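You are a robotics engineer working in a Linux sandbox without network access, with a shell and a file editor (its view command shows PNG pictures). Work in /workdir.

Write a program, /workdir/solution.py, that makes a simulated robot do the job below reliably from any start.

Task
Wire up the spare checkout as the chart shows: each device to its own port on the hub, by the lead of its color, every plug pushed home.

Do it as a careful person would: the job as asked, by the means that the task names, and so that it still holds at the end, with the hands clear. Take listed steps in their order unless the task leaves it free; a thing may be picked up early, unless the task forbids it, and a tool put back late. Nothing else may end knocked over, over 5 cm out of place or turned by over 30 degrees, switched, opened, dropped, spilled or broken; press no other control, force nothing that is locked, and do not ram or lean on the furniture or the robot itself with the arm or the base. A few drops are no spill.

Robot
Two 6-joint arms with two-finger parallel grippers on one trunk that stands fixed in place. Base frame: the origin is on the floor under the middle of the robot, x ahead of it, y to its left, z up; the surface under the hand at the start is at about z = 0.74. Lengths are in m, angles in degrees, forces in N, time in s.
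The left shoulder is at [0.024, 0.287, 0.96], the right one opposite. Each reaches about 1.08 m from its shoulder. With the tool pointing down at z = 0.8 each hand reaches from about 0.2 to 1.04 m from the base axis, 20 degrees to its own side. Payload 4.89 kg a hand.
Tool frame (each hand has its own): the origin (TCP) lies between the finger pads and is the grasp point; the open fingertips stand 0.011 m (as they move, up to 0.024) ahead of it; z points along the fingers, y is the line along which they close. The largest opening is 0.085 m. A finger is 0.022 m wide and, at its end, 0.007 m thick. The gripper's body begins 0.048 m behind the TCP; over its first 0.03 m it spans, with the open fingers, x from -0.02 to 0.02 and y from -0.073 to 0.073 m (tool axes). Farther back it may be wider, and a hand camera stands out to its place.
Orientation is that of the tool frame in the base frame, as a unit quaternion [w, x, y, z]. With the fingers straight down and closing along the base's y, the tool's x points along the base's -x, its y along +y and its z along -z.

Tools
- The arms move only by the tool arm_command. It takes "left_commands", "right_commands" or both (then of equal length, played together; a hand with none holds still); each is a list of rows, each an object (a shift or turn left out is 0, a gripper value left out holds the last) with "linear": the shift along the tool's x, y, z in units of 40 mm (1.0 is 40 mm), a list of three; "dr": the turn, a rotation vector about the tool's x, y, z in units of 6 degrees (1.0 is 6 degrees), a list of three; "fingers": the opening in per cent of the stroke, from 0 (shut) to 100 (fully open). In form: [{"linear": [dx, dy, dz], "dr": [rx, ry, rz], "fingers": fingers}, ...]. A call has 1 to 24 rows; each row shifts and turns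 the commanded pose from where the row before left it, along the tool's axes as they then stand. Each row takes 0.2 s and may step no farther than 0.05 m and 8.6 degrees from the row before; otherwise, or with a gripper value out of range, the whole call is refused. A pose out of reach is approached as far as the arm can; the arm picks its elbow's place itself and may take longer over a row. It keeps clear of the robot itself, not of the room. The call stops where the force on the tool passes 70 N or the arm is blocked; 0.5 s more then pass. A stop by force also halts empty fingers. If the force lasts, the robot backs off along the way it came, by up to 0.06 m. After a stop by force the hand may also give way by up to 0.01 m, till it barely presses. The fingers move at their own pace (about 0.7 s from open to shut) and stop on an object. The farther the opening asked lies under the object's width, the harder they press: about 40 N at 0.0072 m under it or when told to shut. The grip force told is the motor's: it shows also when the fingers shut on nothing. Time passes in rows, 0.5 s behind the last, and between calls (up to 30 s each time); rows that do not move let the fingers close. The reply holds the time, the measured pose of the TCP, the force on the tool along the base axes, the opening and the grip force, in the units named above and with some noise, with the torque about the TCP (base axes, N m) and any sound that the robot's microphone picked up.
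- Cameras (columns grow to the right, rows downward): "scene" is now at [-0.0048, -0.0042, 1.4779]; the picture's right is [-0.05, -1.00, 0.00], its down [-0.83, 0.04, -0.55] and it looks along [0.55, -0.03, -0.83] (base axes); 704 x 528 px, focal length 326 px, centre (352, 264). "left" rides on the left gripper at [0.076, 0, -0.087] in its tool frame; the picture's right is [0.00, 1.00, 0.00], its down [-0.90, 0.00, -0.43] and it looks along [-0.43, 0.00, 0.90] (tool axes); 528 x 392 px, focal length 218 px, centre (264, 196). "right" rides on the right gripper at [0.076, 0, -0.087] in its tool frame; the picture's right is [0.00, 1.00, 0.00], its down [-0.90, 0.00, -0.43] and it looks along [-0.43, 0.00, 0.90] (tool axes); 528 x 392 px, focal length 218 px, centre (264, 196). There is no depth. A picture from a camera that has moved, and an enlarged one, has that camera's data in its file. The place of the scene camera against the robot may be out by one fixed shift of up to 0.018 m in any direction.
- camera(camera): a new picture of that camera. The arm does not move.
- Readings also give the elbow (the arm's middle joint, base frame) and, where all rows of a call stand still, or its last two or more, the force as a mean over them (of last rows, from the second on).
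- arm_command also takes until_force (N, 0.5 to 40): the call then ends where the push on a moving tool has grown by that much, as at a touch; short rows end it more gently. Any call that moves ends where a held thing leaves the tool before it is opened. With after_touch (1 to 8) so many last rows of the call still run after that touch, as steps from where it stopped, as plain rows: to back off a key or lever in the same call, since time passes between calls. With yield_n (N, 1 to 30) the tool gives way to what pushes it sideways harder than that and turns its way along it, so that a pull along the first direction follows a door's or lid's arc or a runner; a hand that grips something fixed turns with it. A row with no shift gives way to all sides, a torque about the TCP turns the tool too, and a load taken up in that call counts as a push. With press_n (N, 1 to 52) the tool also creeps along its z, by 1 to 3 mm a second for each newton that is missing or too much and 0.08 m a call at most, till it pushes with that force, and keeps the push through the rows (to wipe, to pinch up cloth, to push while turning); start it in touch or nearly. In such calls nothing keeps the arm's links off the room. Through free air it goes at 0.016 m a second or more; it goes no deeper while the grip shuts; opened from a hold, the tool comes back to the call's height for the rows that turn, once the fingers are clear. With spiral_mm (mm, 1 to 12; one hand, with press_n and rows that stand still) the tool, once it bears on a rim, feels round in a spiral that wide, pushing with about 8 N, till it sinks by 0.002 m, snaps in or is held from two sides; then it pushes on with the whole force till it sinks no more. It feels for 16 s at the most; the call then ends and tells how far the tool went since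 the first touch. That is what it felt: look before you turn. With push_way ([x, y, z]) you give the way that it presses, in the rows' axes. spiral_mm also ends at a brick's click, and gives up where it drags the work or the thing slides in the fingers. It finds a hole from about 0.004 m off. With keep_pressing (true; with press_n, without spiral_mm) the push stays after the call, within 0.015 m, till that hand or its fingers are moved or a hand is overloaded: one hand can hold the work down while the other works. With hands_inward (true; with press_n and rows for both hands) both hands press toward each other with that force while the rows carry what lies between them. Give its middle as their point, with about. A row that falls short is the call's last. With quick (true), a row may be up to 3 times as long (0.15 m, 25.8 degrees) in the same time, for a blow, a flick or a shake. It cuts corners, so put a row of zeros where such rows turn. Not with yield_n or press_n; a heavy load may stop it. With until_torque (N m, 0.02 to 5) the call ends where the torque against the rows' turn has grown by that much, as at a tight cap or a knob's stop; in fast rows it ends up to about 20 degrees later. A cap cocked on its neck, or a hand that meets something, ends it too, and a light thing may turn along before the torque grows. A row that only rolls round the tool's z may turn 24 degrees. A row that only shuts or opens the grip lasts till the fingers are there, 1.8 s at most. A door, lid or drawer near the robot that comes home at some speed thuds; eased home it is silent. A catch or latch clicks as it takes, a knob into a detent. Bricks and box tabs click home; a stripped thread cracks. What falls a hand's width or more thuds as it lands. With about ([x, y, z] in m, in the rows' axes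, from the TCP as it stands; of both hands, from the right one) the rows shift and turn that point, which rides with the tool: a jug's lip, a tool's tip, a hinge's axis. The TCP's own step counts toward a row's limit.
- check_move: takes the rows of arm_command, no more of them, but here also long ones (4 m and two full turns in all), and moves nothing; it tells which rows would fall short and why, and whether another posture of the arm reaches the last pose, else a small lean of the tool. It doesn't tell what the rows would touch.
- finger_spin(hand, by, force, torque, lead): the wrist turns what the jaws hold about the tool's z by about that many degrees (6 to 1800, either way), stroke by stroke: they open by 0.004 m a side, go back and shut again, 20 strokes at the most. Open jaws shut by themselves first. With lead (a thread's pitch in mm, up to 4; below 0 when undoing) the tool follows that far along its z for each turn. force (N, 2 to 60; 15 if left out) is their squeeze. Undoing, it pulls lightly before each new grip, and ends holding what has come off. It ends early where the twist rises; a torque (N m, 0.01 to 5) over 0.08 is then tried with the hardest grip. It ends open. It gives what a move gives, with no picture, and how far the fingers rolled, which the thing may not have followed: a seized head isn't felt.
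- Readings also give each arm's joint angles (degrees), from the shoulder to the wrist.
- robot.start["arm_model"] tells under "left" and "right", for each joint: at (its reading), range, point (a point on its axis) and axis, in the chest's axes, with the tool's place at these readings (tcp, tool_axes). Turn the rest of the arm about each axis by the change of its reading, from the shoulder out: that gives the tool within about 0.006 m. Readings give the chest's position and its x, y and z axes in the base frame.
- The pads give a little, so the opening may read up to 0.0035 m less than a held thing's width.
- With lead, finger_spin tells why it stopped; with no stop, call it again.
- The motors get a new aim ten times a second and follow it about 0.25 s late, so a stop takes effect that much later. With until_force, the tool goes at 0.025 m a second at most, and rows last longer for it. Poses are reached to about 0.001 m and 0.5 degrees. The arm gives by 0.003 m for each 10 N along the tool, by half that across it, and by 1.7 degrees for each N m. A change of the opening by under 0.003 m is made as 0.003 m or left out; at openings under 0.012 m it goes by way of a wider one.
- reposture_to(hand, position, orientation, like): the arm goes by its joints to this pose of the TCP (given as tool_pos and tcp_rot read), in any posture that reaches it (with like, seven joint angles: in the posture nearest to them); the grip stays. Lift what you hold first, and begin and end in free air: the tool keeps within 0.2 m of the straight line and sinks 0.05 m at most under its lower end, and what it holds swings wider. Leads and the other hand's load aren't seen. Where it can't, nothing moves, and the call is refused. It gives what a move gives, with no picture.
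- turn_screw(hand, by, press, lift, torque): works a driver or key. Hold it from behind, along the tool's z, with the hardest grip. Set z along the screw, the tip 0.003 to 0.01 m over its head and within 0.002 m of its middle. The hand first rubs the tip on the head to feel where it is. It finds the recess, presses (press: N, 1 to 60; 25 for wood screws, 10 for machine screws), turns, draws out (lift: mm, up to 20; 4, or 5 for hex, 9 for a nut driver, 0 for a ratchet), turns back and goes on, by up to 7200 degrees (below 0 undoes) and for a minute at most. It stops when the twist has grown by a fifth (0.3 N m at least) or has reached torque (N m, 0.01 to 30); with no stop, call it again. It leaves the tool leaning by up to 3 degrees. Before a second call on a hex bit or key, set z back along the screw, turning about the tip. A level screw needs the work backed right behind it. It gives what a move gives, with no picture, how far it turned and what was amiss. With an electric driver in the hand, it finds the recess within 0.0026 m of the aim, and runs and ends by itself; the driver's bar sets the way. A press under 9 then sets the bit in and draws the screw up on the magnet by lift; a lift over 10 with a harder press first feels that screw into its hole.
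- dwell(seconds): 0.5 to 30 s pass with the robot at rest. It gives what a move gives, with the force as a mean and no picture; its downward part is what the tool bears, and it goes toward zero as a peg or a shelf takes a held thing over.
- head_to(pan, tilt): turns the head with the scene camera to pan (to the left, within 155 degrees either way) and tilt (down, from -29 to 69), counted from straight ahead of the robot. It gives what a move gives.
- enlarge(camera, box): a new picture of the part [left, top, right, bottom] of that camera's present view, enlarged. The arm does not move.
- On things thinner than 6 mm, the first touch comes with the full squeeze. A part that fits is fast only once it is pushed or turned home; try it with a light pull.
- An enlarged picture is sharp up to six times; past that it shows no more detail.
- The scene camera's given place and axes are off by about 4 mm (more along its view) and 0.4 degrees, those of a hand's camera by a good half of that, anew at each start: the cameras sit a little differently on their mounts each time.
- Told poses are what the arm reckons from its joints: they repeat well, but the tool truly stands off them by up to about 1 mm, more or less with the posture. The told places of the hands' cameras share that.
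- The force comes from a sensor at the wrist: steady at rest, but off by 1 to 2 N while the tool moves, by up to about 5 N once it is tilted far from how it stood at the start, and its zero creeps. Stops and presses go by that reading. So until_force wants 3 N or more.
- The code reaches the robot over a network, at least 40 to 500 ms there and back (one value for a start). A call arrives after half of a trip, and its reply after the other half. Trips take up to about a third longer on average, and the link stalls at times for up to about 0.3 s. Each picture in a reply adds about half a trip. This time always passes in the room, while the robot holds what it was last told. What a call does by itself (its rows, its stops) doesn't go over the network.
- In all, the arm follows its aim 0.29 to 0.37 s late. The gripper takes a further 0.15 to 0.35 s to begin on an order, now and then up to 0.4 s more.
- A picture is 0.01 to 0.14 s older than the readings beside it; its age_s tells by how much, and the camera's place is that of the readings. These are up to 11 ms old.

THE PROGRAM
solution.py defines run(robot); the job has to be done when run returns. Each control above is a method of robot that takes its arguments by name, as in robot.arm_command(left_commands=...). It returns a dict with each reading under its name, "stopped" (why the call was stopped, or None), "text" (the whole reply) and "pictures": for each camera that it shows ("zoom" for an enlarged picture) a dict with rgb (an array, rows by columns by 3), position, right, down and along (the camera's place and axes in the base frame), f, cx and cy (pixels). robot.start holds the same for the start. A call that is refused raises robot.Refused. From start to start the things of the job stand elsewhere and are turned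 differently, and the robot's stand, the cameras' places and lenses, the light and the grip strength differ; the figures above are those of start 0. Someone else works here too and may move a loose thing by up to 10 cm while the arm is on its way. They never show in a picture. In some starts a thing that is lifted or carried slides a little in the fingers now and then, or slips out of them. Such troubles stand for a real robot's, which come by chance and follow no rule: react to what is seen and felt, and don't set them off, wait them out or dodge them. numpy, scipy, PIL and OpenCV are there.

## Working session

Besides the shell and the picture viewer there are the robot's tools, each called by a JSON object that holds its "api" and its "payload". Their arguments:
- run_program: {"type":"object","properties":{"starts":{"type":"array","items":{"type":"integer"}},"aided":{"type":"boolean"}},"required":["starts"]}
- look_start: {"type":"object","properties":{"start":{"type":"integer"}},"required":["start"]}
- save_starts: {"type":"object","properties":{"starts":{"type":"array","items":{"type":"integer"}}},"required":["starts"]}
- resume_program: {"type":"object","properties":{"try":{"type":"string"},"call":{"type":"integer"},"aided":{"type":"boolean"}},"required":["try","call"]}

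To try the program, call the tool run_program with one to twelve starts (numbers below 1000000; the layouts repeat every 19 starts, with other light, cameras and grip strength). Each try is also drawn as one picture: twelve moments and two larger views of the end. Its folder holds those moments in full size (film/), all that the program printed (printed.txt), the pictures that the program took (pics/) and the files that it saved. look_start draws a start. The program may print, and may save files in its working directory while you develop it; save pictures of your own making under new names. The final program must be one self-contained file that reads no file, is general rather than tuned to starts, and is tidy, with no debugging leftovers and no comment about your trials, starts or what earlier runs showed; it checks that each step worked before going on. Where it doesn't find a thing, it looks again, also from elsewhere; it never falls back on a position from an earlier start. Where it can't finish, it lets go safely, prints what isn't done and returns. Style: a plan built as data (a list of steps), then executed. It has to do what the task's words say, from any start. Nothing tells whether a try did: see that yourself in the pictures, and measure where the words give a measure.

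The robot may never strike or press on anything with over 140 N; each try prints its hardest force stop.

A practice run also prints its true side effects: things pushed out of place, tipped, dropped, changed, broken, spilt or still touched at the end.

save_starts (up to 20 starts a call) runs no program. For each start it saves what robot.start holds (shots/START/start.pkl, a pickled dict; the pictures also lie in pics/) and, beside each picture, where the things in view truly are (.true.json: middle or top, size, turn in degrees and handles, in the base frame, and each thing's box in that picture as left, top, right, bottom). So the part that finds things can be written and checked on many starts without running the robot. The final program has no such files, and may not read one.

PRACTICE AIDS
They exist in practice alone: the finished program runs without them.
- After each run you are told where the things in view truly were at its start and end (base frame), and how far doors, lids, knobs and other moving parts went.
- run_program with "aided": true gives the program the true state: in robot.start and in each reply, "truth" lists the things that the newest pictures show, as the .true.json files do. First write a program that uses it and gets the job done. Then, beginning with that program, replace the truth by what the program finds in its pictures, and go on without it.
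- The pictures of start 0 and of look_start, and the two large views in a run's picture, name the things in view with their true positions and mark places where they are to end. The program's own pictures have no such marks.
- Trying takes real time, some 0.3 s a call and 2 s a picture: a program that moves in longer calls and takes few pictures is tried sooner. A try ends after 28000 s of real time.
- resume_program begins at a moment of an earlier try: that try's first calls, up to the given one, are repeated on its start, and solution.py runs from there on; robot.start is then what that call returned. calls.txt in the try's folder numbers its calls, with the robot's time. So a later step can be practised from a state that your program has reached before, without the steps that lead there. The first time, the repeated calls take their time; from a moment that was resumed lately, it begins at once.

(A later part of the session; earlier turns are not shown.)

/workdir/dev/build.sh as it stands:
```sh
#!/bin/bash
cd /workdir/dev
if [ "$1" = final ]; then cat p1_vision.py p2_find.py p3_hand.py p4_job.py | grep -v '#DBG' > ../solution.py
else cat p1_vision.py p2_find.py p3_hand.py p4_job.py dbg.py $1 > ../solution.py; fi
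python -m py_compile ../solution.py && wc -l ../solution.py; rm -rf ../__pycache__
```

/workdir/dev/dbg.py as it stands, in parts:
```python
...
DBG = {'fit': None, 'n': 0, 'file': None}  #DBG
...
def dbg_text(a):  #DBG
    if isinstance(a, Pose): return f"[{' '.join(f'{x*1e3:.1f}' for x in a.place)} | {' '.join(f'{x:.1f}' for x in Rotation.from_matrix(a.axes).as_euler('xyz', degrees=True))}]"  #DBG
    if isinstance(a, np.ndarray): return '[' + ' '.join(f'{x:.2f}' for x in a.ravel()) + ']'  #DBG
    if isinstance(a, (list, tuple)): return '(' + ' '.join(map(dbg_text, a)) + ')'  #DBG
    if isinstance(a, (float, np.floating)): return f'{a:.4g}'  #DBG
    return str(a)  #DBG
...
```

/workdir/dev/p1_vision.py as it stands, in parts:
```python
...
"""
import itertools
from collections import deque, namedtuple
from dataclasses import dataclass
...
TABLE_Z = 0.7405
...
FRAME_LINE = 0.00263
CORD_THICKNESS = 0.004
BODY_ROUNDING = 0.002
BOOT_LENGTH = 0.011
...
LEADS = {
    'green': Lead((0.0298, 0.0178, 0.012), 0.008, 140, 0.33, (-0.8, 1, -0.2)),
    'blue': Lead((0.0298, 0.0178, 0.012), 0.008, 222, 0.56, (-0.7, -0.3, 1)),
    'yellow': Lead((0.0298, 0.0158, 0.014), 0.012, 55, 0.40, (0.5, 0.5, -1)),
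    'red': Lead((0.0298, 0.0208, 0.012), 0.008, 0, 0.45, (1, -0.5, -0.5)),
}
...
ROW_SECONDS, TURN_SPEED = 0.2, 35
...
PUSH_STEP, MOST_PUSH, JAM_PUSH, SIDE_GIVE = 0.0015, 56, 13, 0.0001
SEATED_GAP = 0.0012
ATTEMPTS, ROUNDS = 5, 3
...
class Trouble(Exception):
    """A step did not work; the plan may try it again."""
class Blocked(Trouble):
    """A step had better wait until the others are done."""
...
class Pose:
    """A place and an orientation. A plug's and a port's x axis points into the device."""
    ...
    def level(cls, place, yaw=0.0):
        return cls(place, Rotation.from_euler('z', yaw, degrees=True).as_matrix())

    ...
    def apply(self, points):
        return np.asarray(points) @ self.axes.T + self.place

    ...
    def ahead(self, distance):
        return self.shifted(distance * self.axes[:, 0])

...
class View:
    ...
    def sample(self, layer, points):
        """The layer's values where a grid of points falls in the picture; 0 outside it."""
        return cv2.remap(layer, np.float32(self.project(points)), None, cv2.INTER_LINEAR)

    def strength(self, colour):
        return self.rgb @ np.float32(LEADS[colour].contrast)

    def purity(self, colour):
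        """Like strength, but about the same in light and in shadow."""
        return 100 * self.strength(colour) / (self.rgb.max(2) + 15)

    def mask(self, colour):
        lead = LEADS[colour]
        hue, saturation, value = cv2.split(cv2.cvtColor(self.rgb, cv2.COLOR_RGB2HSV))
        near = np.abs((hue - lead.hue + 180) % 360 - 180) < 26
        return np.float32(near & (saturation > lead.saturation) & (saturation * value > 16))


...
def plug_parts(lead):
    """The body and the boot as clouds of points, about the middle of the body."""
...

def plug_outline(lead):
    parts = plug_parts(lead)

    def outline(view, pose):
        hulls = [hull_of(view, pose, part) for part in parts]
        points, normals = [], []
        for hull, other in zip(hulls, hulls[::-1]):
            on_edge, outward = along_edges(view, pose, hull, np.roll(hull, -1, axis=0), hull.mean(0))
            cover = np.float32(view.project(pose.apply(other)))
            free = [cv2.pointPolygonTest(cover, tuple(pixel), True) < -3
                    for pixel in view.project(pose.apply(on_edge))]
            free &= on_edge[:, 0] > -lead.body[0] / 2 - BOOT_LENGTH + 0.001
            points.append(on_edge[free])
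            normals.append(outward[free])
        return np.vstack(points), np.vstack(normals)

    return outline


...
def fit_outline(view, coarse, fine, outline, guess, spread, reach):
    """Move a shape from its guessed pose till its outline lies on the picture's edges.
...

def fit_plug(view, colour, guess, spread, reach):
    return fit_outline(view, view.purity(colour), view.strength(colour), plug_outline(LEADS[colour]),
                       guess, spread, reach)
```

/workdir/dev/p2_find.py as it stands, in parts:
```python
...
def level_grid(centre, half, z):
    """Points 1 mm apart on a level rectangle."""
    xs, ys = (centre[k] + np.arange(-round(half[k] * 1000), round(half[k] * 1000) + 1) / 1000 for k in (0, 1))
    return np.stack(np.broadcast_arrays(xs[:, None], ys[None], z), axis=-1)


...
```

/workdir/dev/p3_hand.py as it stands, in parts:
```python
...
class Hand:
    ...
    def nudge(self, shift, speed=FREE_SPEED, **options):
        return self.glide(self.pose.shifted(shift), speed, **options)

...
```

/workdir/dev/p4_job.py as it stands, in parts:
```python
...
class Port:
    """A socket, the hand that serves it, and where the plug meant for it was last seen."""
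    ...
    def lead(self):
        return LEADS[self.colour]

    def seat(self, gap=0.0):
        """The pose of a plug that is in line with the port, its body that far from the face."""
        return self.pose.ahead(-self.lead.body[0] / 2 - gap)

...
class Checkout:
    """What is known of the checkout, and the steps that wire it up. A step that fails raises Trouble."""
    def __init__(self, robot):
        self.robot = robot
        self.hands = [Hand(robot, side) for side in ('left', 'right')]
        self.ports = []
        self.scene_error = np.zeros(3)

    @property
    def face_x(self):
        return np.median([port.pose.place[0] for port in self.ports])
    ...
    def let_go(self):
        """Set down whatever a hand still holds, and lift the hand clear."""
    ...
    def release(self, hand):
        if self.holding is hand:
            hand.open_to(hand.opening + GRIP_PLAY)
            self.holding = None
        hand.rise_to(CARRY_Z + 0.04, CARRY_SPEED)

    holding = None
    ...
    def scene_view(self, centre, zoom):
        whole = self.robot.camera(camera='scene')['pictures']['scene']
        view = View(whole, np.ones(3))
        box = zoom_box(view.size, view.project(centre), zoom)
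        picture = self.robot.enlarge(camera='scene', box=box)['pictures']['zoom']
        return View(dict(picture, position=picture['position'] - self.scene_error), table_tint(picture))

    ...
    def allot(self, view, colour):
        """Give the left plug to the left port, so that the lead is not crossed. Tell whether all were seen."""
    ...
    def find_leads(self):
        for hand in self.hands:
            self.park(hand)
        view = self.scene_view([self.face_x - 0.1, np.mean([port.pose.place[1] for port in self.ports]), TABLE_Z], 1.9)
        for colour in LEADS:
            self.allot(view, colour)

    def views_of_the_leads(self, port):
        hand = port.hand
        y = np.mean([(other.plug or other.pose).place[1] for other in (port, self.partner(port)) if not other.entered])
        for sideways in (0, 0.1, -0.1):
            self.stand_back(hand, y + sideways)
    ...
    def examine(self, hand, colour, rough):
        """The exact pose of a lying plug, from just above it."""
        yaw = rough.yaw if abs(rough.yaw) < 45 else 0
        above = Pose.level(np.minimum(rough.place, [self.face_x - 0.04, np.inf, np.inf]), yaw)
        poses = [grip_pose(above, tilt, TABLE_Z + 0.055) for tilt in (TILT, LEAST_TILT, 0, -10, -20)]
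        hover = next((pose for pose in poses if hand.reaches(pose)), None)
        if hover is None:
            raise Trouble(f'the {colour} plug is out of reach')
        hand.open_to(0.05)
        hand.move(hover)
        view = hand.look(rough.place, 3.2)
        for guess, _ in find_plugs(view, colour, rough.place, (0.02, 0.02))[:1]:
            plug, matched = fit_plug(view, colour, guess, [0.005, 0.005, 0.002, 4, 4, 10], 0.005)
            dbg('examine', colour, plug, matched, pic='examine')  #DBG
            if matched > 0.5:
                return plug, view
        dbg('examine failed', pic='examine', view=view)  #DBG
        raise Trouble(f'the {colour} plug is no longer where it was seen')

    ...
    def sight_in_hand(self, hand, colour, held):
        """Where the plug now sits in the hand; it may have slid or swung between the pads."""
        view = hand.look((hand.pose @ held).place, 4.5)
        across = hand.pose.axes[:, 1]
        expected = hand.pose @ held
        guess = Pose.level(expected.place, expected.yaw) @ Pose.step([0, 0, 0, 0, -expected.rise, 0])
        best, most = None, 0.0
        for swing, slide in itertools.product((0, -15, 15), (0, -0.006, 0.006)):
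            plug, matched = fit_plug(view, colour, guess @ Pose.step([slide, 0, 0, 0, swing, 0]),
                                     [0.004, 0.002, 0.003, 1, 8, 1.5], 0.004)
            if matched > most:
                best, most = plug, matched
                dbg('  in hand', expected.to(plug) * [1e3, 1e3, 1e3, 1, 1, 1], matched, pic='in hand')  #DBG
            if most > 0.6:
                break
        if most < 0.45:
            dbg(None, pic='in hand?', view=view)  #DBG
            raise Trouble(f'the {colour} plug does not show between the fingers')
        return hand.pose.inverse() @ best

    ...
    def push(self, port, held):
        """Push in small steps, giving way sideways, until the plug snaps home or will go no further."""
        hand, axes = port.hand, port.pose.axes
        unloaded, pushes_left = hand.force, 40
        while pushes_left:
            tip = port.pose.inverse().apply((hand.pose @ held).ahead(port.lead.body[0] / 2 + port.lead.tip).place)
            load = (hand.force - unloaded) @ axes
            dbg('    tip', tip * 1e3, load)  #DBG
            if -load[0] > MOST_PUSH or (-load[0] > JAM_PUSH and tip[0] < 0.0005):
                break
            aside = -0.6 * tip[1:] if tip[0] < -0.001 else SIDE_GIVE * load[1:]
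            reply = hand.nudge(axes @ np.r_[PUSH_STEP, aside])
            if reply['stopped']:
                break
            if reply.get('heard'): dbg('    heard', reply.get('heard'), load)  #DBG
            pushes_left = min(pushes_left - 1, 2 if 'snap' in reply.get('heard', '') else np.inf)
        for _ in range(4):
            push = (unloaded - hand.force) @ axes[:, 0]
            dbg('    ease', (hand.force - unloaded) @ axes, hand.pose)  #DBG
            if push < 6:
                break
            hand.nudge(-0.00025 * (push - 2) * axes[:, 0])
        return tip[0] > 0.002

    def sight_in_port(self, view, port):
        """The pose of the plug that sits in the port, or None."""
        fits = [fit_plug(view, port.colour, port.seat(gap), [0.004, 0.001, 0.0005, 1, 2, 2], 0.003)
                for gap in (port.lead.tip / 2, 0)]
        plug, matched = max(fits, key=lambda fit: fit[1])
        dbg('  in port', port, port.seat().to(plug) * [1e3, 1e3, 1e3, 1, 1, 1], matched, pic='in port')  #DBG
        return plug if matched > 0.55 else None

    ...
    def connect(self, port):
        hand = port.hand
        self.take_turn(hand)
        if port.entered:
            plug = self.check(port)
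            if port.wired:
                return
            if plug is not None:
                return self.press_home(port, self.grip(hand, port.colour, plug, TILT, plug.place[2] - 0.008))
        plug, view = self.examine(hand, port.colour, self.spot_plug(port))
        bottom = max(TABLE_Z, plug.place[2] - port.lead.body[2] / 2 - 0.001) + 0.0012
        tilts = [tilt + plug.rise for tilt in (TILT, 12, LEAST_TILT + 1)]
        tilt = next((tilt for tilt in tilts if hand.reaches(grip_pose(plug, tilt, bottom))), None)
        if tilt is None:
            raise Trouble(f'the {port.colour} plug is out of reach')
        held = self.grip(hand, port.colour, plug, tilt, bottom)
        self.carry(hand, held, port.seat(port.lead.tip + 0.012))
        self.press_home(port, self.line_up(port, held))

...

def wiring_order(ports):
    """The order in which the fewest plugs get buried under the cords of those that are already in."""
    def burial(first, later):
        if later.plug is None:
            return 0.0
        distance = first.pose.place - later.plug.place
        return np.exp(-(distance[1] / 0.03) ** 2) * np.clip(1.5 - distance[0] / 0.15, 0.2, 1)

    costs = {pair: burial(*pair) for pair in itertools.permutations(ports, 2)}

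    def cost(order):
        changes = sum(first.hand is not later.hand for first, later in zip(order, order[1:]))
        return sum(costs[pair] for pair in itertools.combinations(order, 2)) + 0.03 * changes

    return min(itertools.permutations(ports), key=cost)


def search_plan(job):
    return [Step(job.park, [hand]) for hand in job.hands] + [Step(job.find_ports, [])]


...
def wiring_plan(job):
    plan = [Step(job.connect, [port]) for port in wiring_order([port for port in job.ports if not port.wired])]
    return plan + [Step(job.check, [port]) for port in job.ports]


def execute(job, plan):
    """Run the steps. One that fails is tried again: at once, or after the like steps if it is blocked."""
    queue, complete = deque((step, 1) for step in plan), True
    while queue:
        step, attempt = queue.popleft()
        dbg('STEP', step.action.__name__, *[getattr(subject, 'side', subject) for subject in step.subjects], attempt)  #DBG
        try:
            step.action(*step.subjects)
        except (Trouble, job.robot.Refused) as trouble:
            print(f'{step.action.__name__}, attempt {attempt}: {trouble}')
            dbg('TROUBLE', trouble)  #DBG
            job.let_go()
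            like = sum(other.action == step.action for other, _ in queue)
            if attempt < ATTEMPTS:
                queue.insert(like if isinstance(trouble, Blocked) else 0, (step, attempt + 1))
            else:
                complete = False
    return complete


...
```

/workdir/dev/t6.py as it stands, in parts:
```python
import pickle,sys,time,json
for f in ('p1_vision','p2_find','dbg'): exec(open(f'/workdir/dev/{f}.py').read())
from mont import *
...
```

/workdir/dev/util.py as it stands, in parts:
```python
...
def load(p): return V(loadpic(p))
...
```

View /workdir/dev/a.png

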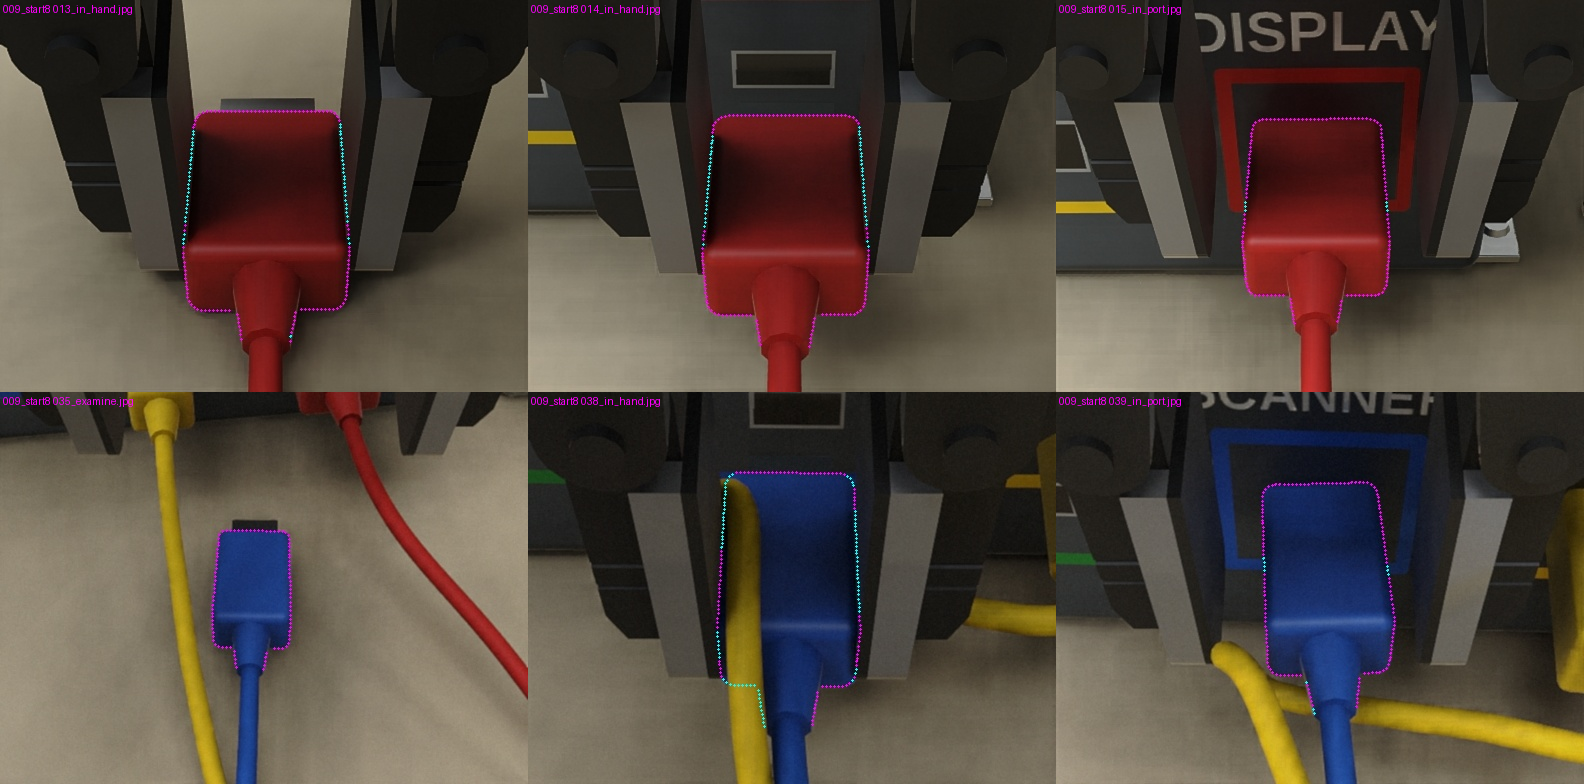

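```bash
cd /workdir/dev; cp p1_vision.py p1_old.txt; cp p4_job.py p4_old.txt; python - <<'E'
import re
def sub(f,a,b,n=1):
    s=open(f).read(); assert s.count(a)>=1,(f,a); assert n!=1 or s.count(a)==1,(f,a,s.count(a)); open(f,'w').write(s.replace(a,b))
f='p1_vision.py'
sub(f,"import itertools\n","import functools\nimport itertools\n")
sub(f,"CORD_THICKNESS = 0.004\n","CORD_LENGTH, CORD_THICKNESS = 0.335, 0.004\n")
sub(f,"SEATED_GAP = 0.0012","SEATED_GAP = 0.0022")
sub(f,"""def plug_outline(lead):
    parts = plug_parts(lead)
""","""def plug_outline(lead, held):
    \"\"\"The outline of a plug; the sides of a held one are lost in the pads' shadow.\"\"\"
    parts = plug_parts(lead)
""")
sub(f,"""            free &= on_edge[:, 0] > -lead.body[0] / 2 - BOOT_LENGTH + 0.001
""","""            free &= on_edge[:, 0] > -lead.body[0] / 2 - BOOT_LENGTH + 0.001
            if held:
                free &= np.abs(on_edge[:, 0]) > lead.body[0] / 2 - BODY_ROUNDING
""")
sub(f,"""def fit_plug(view, colour, guess, spread, reach):
    return fit_outline(view, view.purity(colour), view.strength(colour), plug_outline(LEADS[colour]),
                       guess, spread, reach)

""","""def fit_plug(view, colour, guess, spread, reach, held=False):
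    return fit_outline(view, view.purity(colour), view.strength(colour), plug_outline(LEADS[colour], held),
                       guess, spread, reach)
""")
open('p2_find.py','a').write('''

def covered(view, colour, plug):
    """The share of a plug's top that is hidden by cords of other colours."""
    length, width, height = LEADS[colour].body
    top = plug.apply(level_grid((0, 0), (length / 2 - 0.002, width / 2), height / 2))
    return sum(view.sample(view.mask(other), top).mean() for other in LEADS if other != colour)


def find_crossings(view, centre, half):
    """For each pair of colours, how much of the first lies in gaps of the second, and thus on top of it."""
    grid = level_grid(centre, half, TABLE_Z + CORD_THICKNESS)
    seen = {colour: view.sample(view.mask(colour), grid) > 0.5 for colour in LEADS}
    gaps = {}
    for colour in LEADS:
        pieces, count = ndimage.label(seen[colour], np.ones((3, 3)))
        gaps[colour] = ndimage.maximum_filter(pieces, 15) > ndimage.minimum_filter(
            np.where(pieces, pieces, count + 1), 15)
    return Counter({(top, below): np.sum(seen[top] & gaps[below]) for top, below in itertools.permutations(LEADS, 2)})
''')
sub(f,"from collections import deque, namedtuple","from collections import Counter, deque, namedtuple")
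f='p4_job.py'
sub(f,"""        self.scene_error = np.zeros(3)
""","""        self.scene_error = np.zeros(3)
        self.crossings = Counter()
        self.holding = None
""")
sub(f,"""
    holding = None
""","")
sub(f,"""        for colour in LEADS:
            self.allot(view, colour)
""","""        for colour in LEADS:
            self.allot(view, colour)
        for hand in self.hands:
            centre = [self.face_x - 0.17, np.mean([port.pose.place[1] for port in self.ports if port.hand is hand])]
            self.crossings += find_crossings(self.scene_view([*centre, TABLE_Z], 3.3), centre, (0.15, 0.3))
        dbg('crossings', dict(self.crossings))  #DBG
""")
sub(f,"""        across = hand.pose.axes[:, 1]
""","")
sub(f,"[0.004, 0.002, 0.003, 1, 8, 1.5], 0.004)","[0.004, 0.002, 0.003, 1, 8, 1.5], 0.004, held=True)")
sub(f,"""            if most > 0.6:
                break
        if most < 0.45:
            dbg(None, pic='in hand?', view=view)  #DBG
            raise Trouble(f'the {colour} plug does not show between the fingers')
""","""            if most > 0.8:
                break
        if most < 0.55:
            dbg(None, pic='in hand?', view=view)  #DBG
            raise Trouble(f'the {colour} plug does not show between the fingers')
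        if covered(view, colour, best) > 0.005: dbg('  covered', covered(view, colour, best))  #DBG
        if covered(view, colour, best) > 0.08:
            raise Blocked(f'another cord is caught in the fingers with the {colour} plug')
""")
sub(f,"""        for _ in range(4):
            push = (unloaded - hand.force) @ axes[:, 0]""","""        for _ in range(6):
            push = (unloaded - hand.force) @ axes[:, 0]""")
sub(f,"hand.nudge(-0.00025 * (push - 2) * axes[:, 0])","hand.nudge(-0.00018 * (push - 2) * axes[:, 0], PUSH_STEP / ROW_SECONDS)")
sub(f,"[0.004, 0.001, 0.0005, 1, 2, 2]","[0.004, 0.001, 0.0001, 1, 2, 2]")
sub(f,"                return plug, view\n","                dbg('  covered', covered(view, colour, plug)) if covered(view, colour, plug) > 0.005 else 0  #DBG\n                return plug\n")
sub(f,"plug, view = self.examine(","plug = self.examine(")
s=open(f).read()
a=s.index('def wiring_order'); b=s.index('def search_plan')
s=s[:a]+'''def cord_course(plugs):
    """About where a cord runs between two plugs: a curve of its length that leaves both of them straight."""
    ends = np.array([plug.ahead(-0.026).place[:2] for plug in plugs])
    ways = np.array([plug.axes[:2, 0] for plug in plugs])
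    share = np.linspace(0, 1, 60)[:, None]
    weights = [1, 3, 3, 1] * share ** [0, 1, 2, 3] * (1 - share) ** [3, 2, 1, 0]
    courses = [weights @ [ends[0], *(ends - bulge * ways), ends[1]] for bulge in np.arange(0, 0.3, 0.005)]
    return min(courses, key=lambda course: abs(np.linalg.norm(np.diff(course, axis=0), axis=1).sum() - CORD_LENGTH))


def wiring_order(job):
    """The order in which the fewest plugs get buried under other cords, or dragged along by them."""
    @functools.cache
    def course(ends, done):
        return cord_course([end.seat() if end in done else end.plug for end in ends])

    def risk(port, done):
        if port.plug is None:
            return 0.0
        total = 0.0
        for colour in set(LEADS) - {port.colour}:
            ends = tuple(end for end in job.ports if end.colour == colour)
            loose = [end for end in ends if end not in done]
            if any(end.plug is None for end in loose):
                continue
            if len(loose) < 2:
                apart = np.linalg.norm(course(ends, done & set(ends)) - port.plug.place[:2], axis=1).min()
                total += np.exp(-(apart / 0.03) ** 2)
            if job.crossings[colour, port.colour] > job.crossings[port.colour, colour]:
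                low, high = sorted([port.plug.place[1], port.pose.place[1]])
                total += sum(1.0 if low < end.plug.place[1] < high else 0.2 for end in loose)
        return total

    @functools.cache
    def best(done, last):
        choices = []
        for port in job.ports:
            if port not in done:
                cost, rest = best(done | {port}, port)
                change = 0.0 if last is None else 0.03 * (port.hand is not last.hand) + 0.03 * (port.colour != last.colour)
                choices.append((cost + risk(port, done) + change, [port] + rest))
        return min(choices, key=lambda choice: choice[0], default=(0.0, []))

    done = frozenset(port for port in job.ports if port.wired)  #DBG
    for port in best(done, None)[1]: dbg('  order', port, risk(port, done)); done |= {port}  #DBG
    return best(frozenset(port for port in job.ports if port.wired), None)[1]


'''+s[b:]
open(f,'w').write(s)
sub(f,"wiring_order([port for port in job.ports if not port.wired])","wiring_order(job)")
sub(f,"""            job.let_go()
""","""            with contextlib.suppress(Trouble, job.robot.Refused):
                job.let_go()
""")
sub('p1_vision.py',"import functools\n","import contextlib\nimport functools\n")
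E
python --version; ./build.sh
cat > t7.py <<'E'
import pickle,sys,time,json,glob
src=''.join(open(f'/workdir/dev/{f}.py').read() for f in ('p1_vision','p2_find','p3_hand','p4_job','dbg')); exec(src)
def dbg(*a,**k): print('  ',*[dbg_text(x) for x in a])
over={1:['gb'],4:['gb','ry'],5:['yb'],6:['yb'],8:['by'],10:['gb'],13:['yb'],14:['bg']}
name={c[0]:c for c in LEADS}
for s in [1,4,5,6,8,10,13,14]:
    T=json.load(open(f'/workdir/shots/{s}/pics/000_scene.true.json'))['things']
    L=[l for l in open(f'/workdir/runs/009_start{s}/dbg.txt') if l.startswith('port')]
    job=Checkout.__new__(Checkout); job.ports=[]; job.crossings=Counter({(name[p[0]],name[p[1]]):10 for p in over[s]})
    for l in L:
        w=l.replace('[',' ').split(); job.ports.append(Port(w[2],w[6],Pose.level(np.array(w[7:10],float)/1e3),'L' if w[2] in('green','blue') else 'R'))
    for c in LEADS:
        P=sorted([t for t in T if t['name']==c+' plug'],key=lambda t:-t['centre'][1])
        for p,t in zip([p for p in job.ports if p.colour==c],P): p.plug=Pose.level(t['centre'],t['yaw']+90)
    t0=time.time(); print(s,over[s]); out=[]
    def dbg(*a,**k): out.append(f'{a[1].colour[0]}{a[1].owner[0]} {a[2]:.2f}')
    wiring_order(job); print('   ',out,round(time.time()-t0,2))
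E
python t7.py
```

```text
Python 3.13.15
1032 ../solution.py
1 ['gb']
    ['yh 0.00', 'yd 0.00', 'rh 0.00', 'rd 0.00', 'gd 0.00', 'gh 0.00', 'bd 0.01', 'bh 0.10'] 0.09
4 ['gb', 'ry']
    ['rh 0.00', 'rd 0.00', 'yh 0.03', 'yd 0.07', 'gd 0.00', 'gh 0.00', 'bd 0.24', 'bh 0.28'] 0.09
5 ['yb']
    ['yh 0.00', 'rh 0.00', 'yd 0.14', 'rd 0.00', 'gd 0.00', 'gh 0.00', 'bd 0.27', 'bh 1.04'] 0.09
6 ['yb']
    ['rh 0.00', 'rd 0.00', 'yh 0.00', 'yd 0.02', 'bd 0.00', 'bh 0.00', 'gd 0.00', 'gh 0.04'] 0.09
8 ['by']
    ['bd 0.00', 'bh 0.00', 'rh 0.00', 'rd 0.00', 'yd 0.12', 'yh 0.04', 'gd 0.00', 'gh 0.13'] 0.09
10 ['gb']
    ['gd 0.00', 'gh 0.00', 'bd 0.04', 'bh 0.06', 'yh 0.07', 'yd 0.00', 'rh 0.89', 'rd 0.00'] 0.09
13 ['yb']
    ['rh 0.00', 'rd 0.00', 'yh 0.00', 'yd 0.26', 'bd 0.00', 'bh 0.06', 'gd 0.00', 'gh 0.02'] 0.09
14 ['bg']
    ['rh 0.00', 'rd 0.00', 'yh 0.01', 'yd 0.19', 'bh 0.00', 'gd 0.20', 'bd 0.09', 'gh 0.02'] 0.09
```

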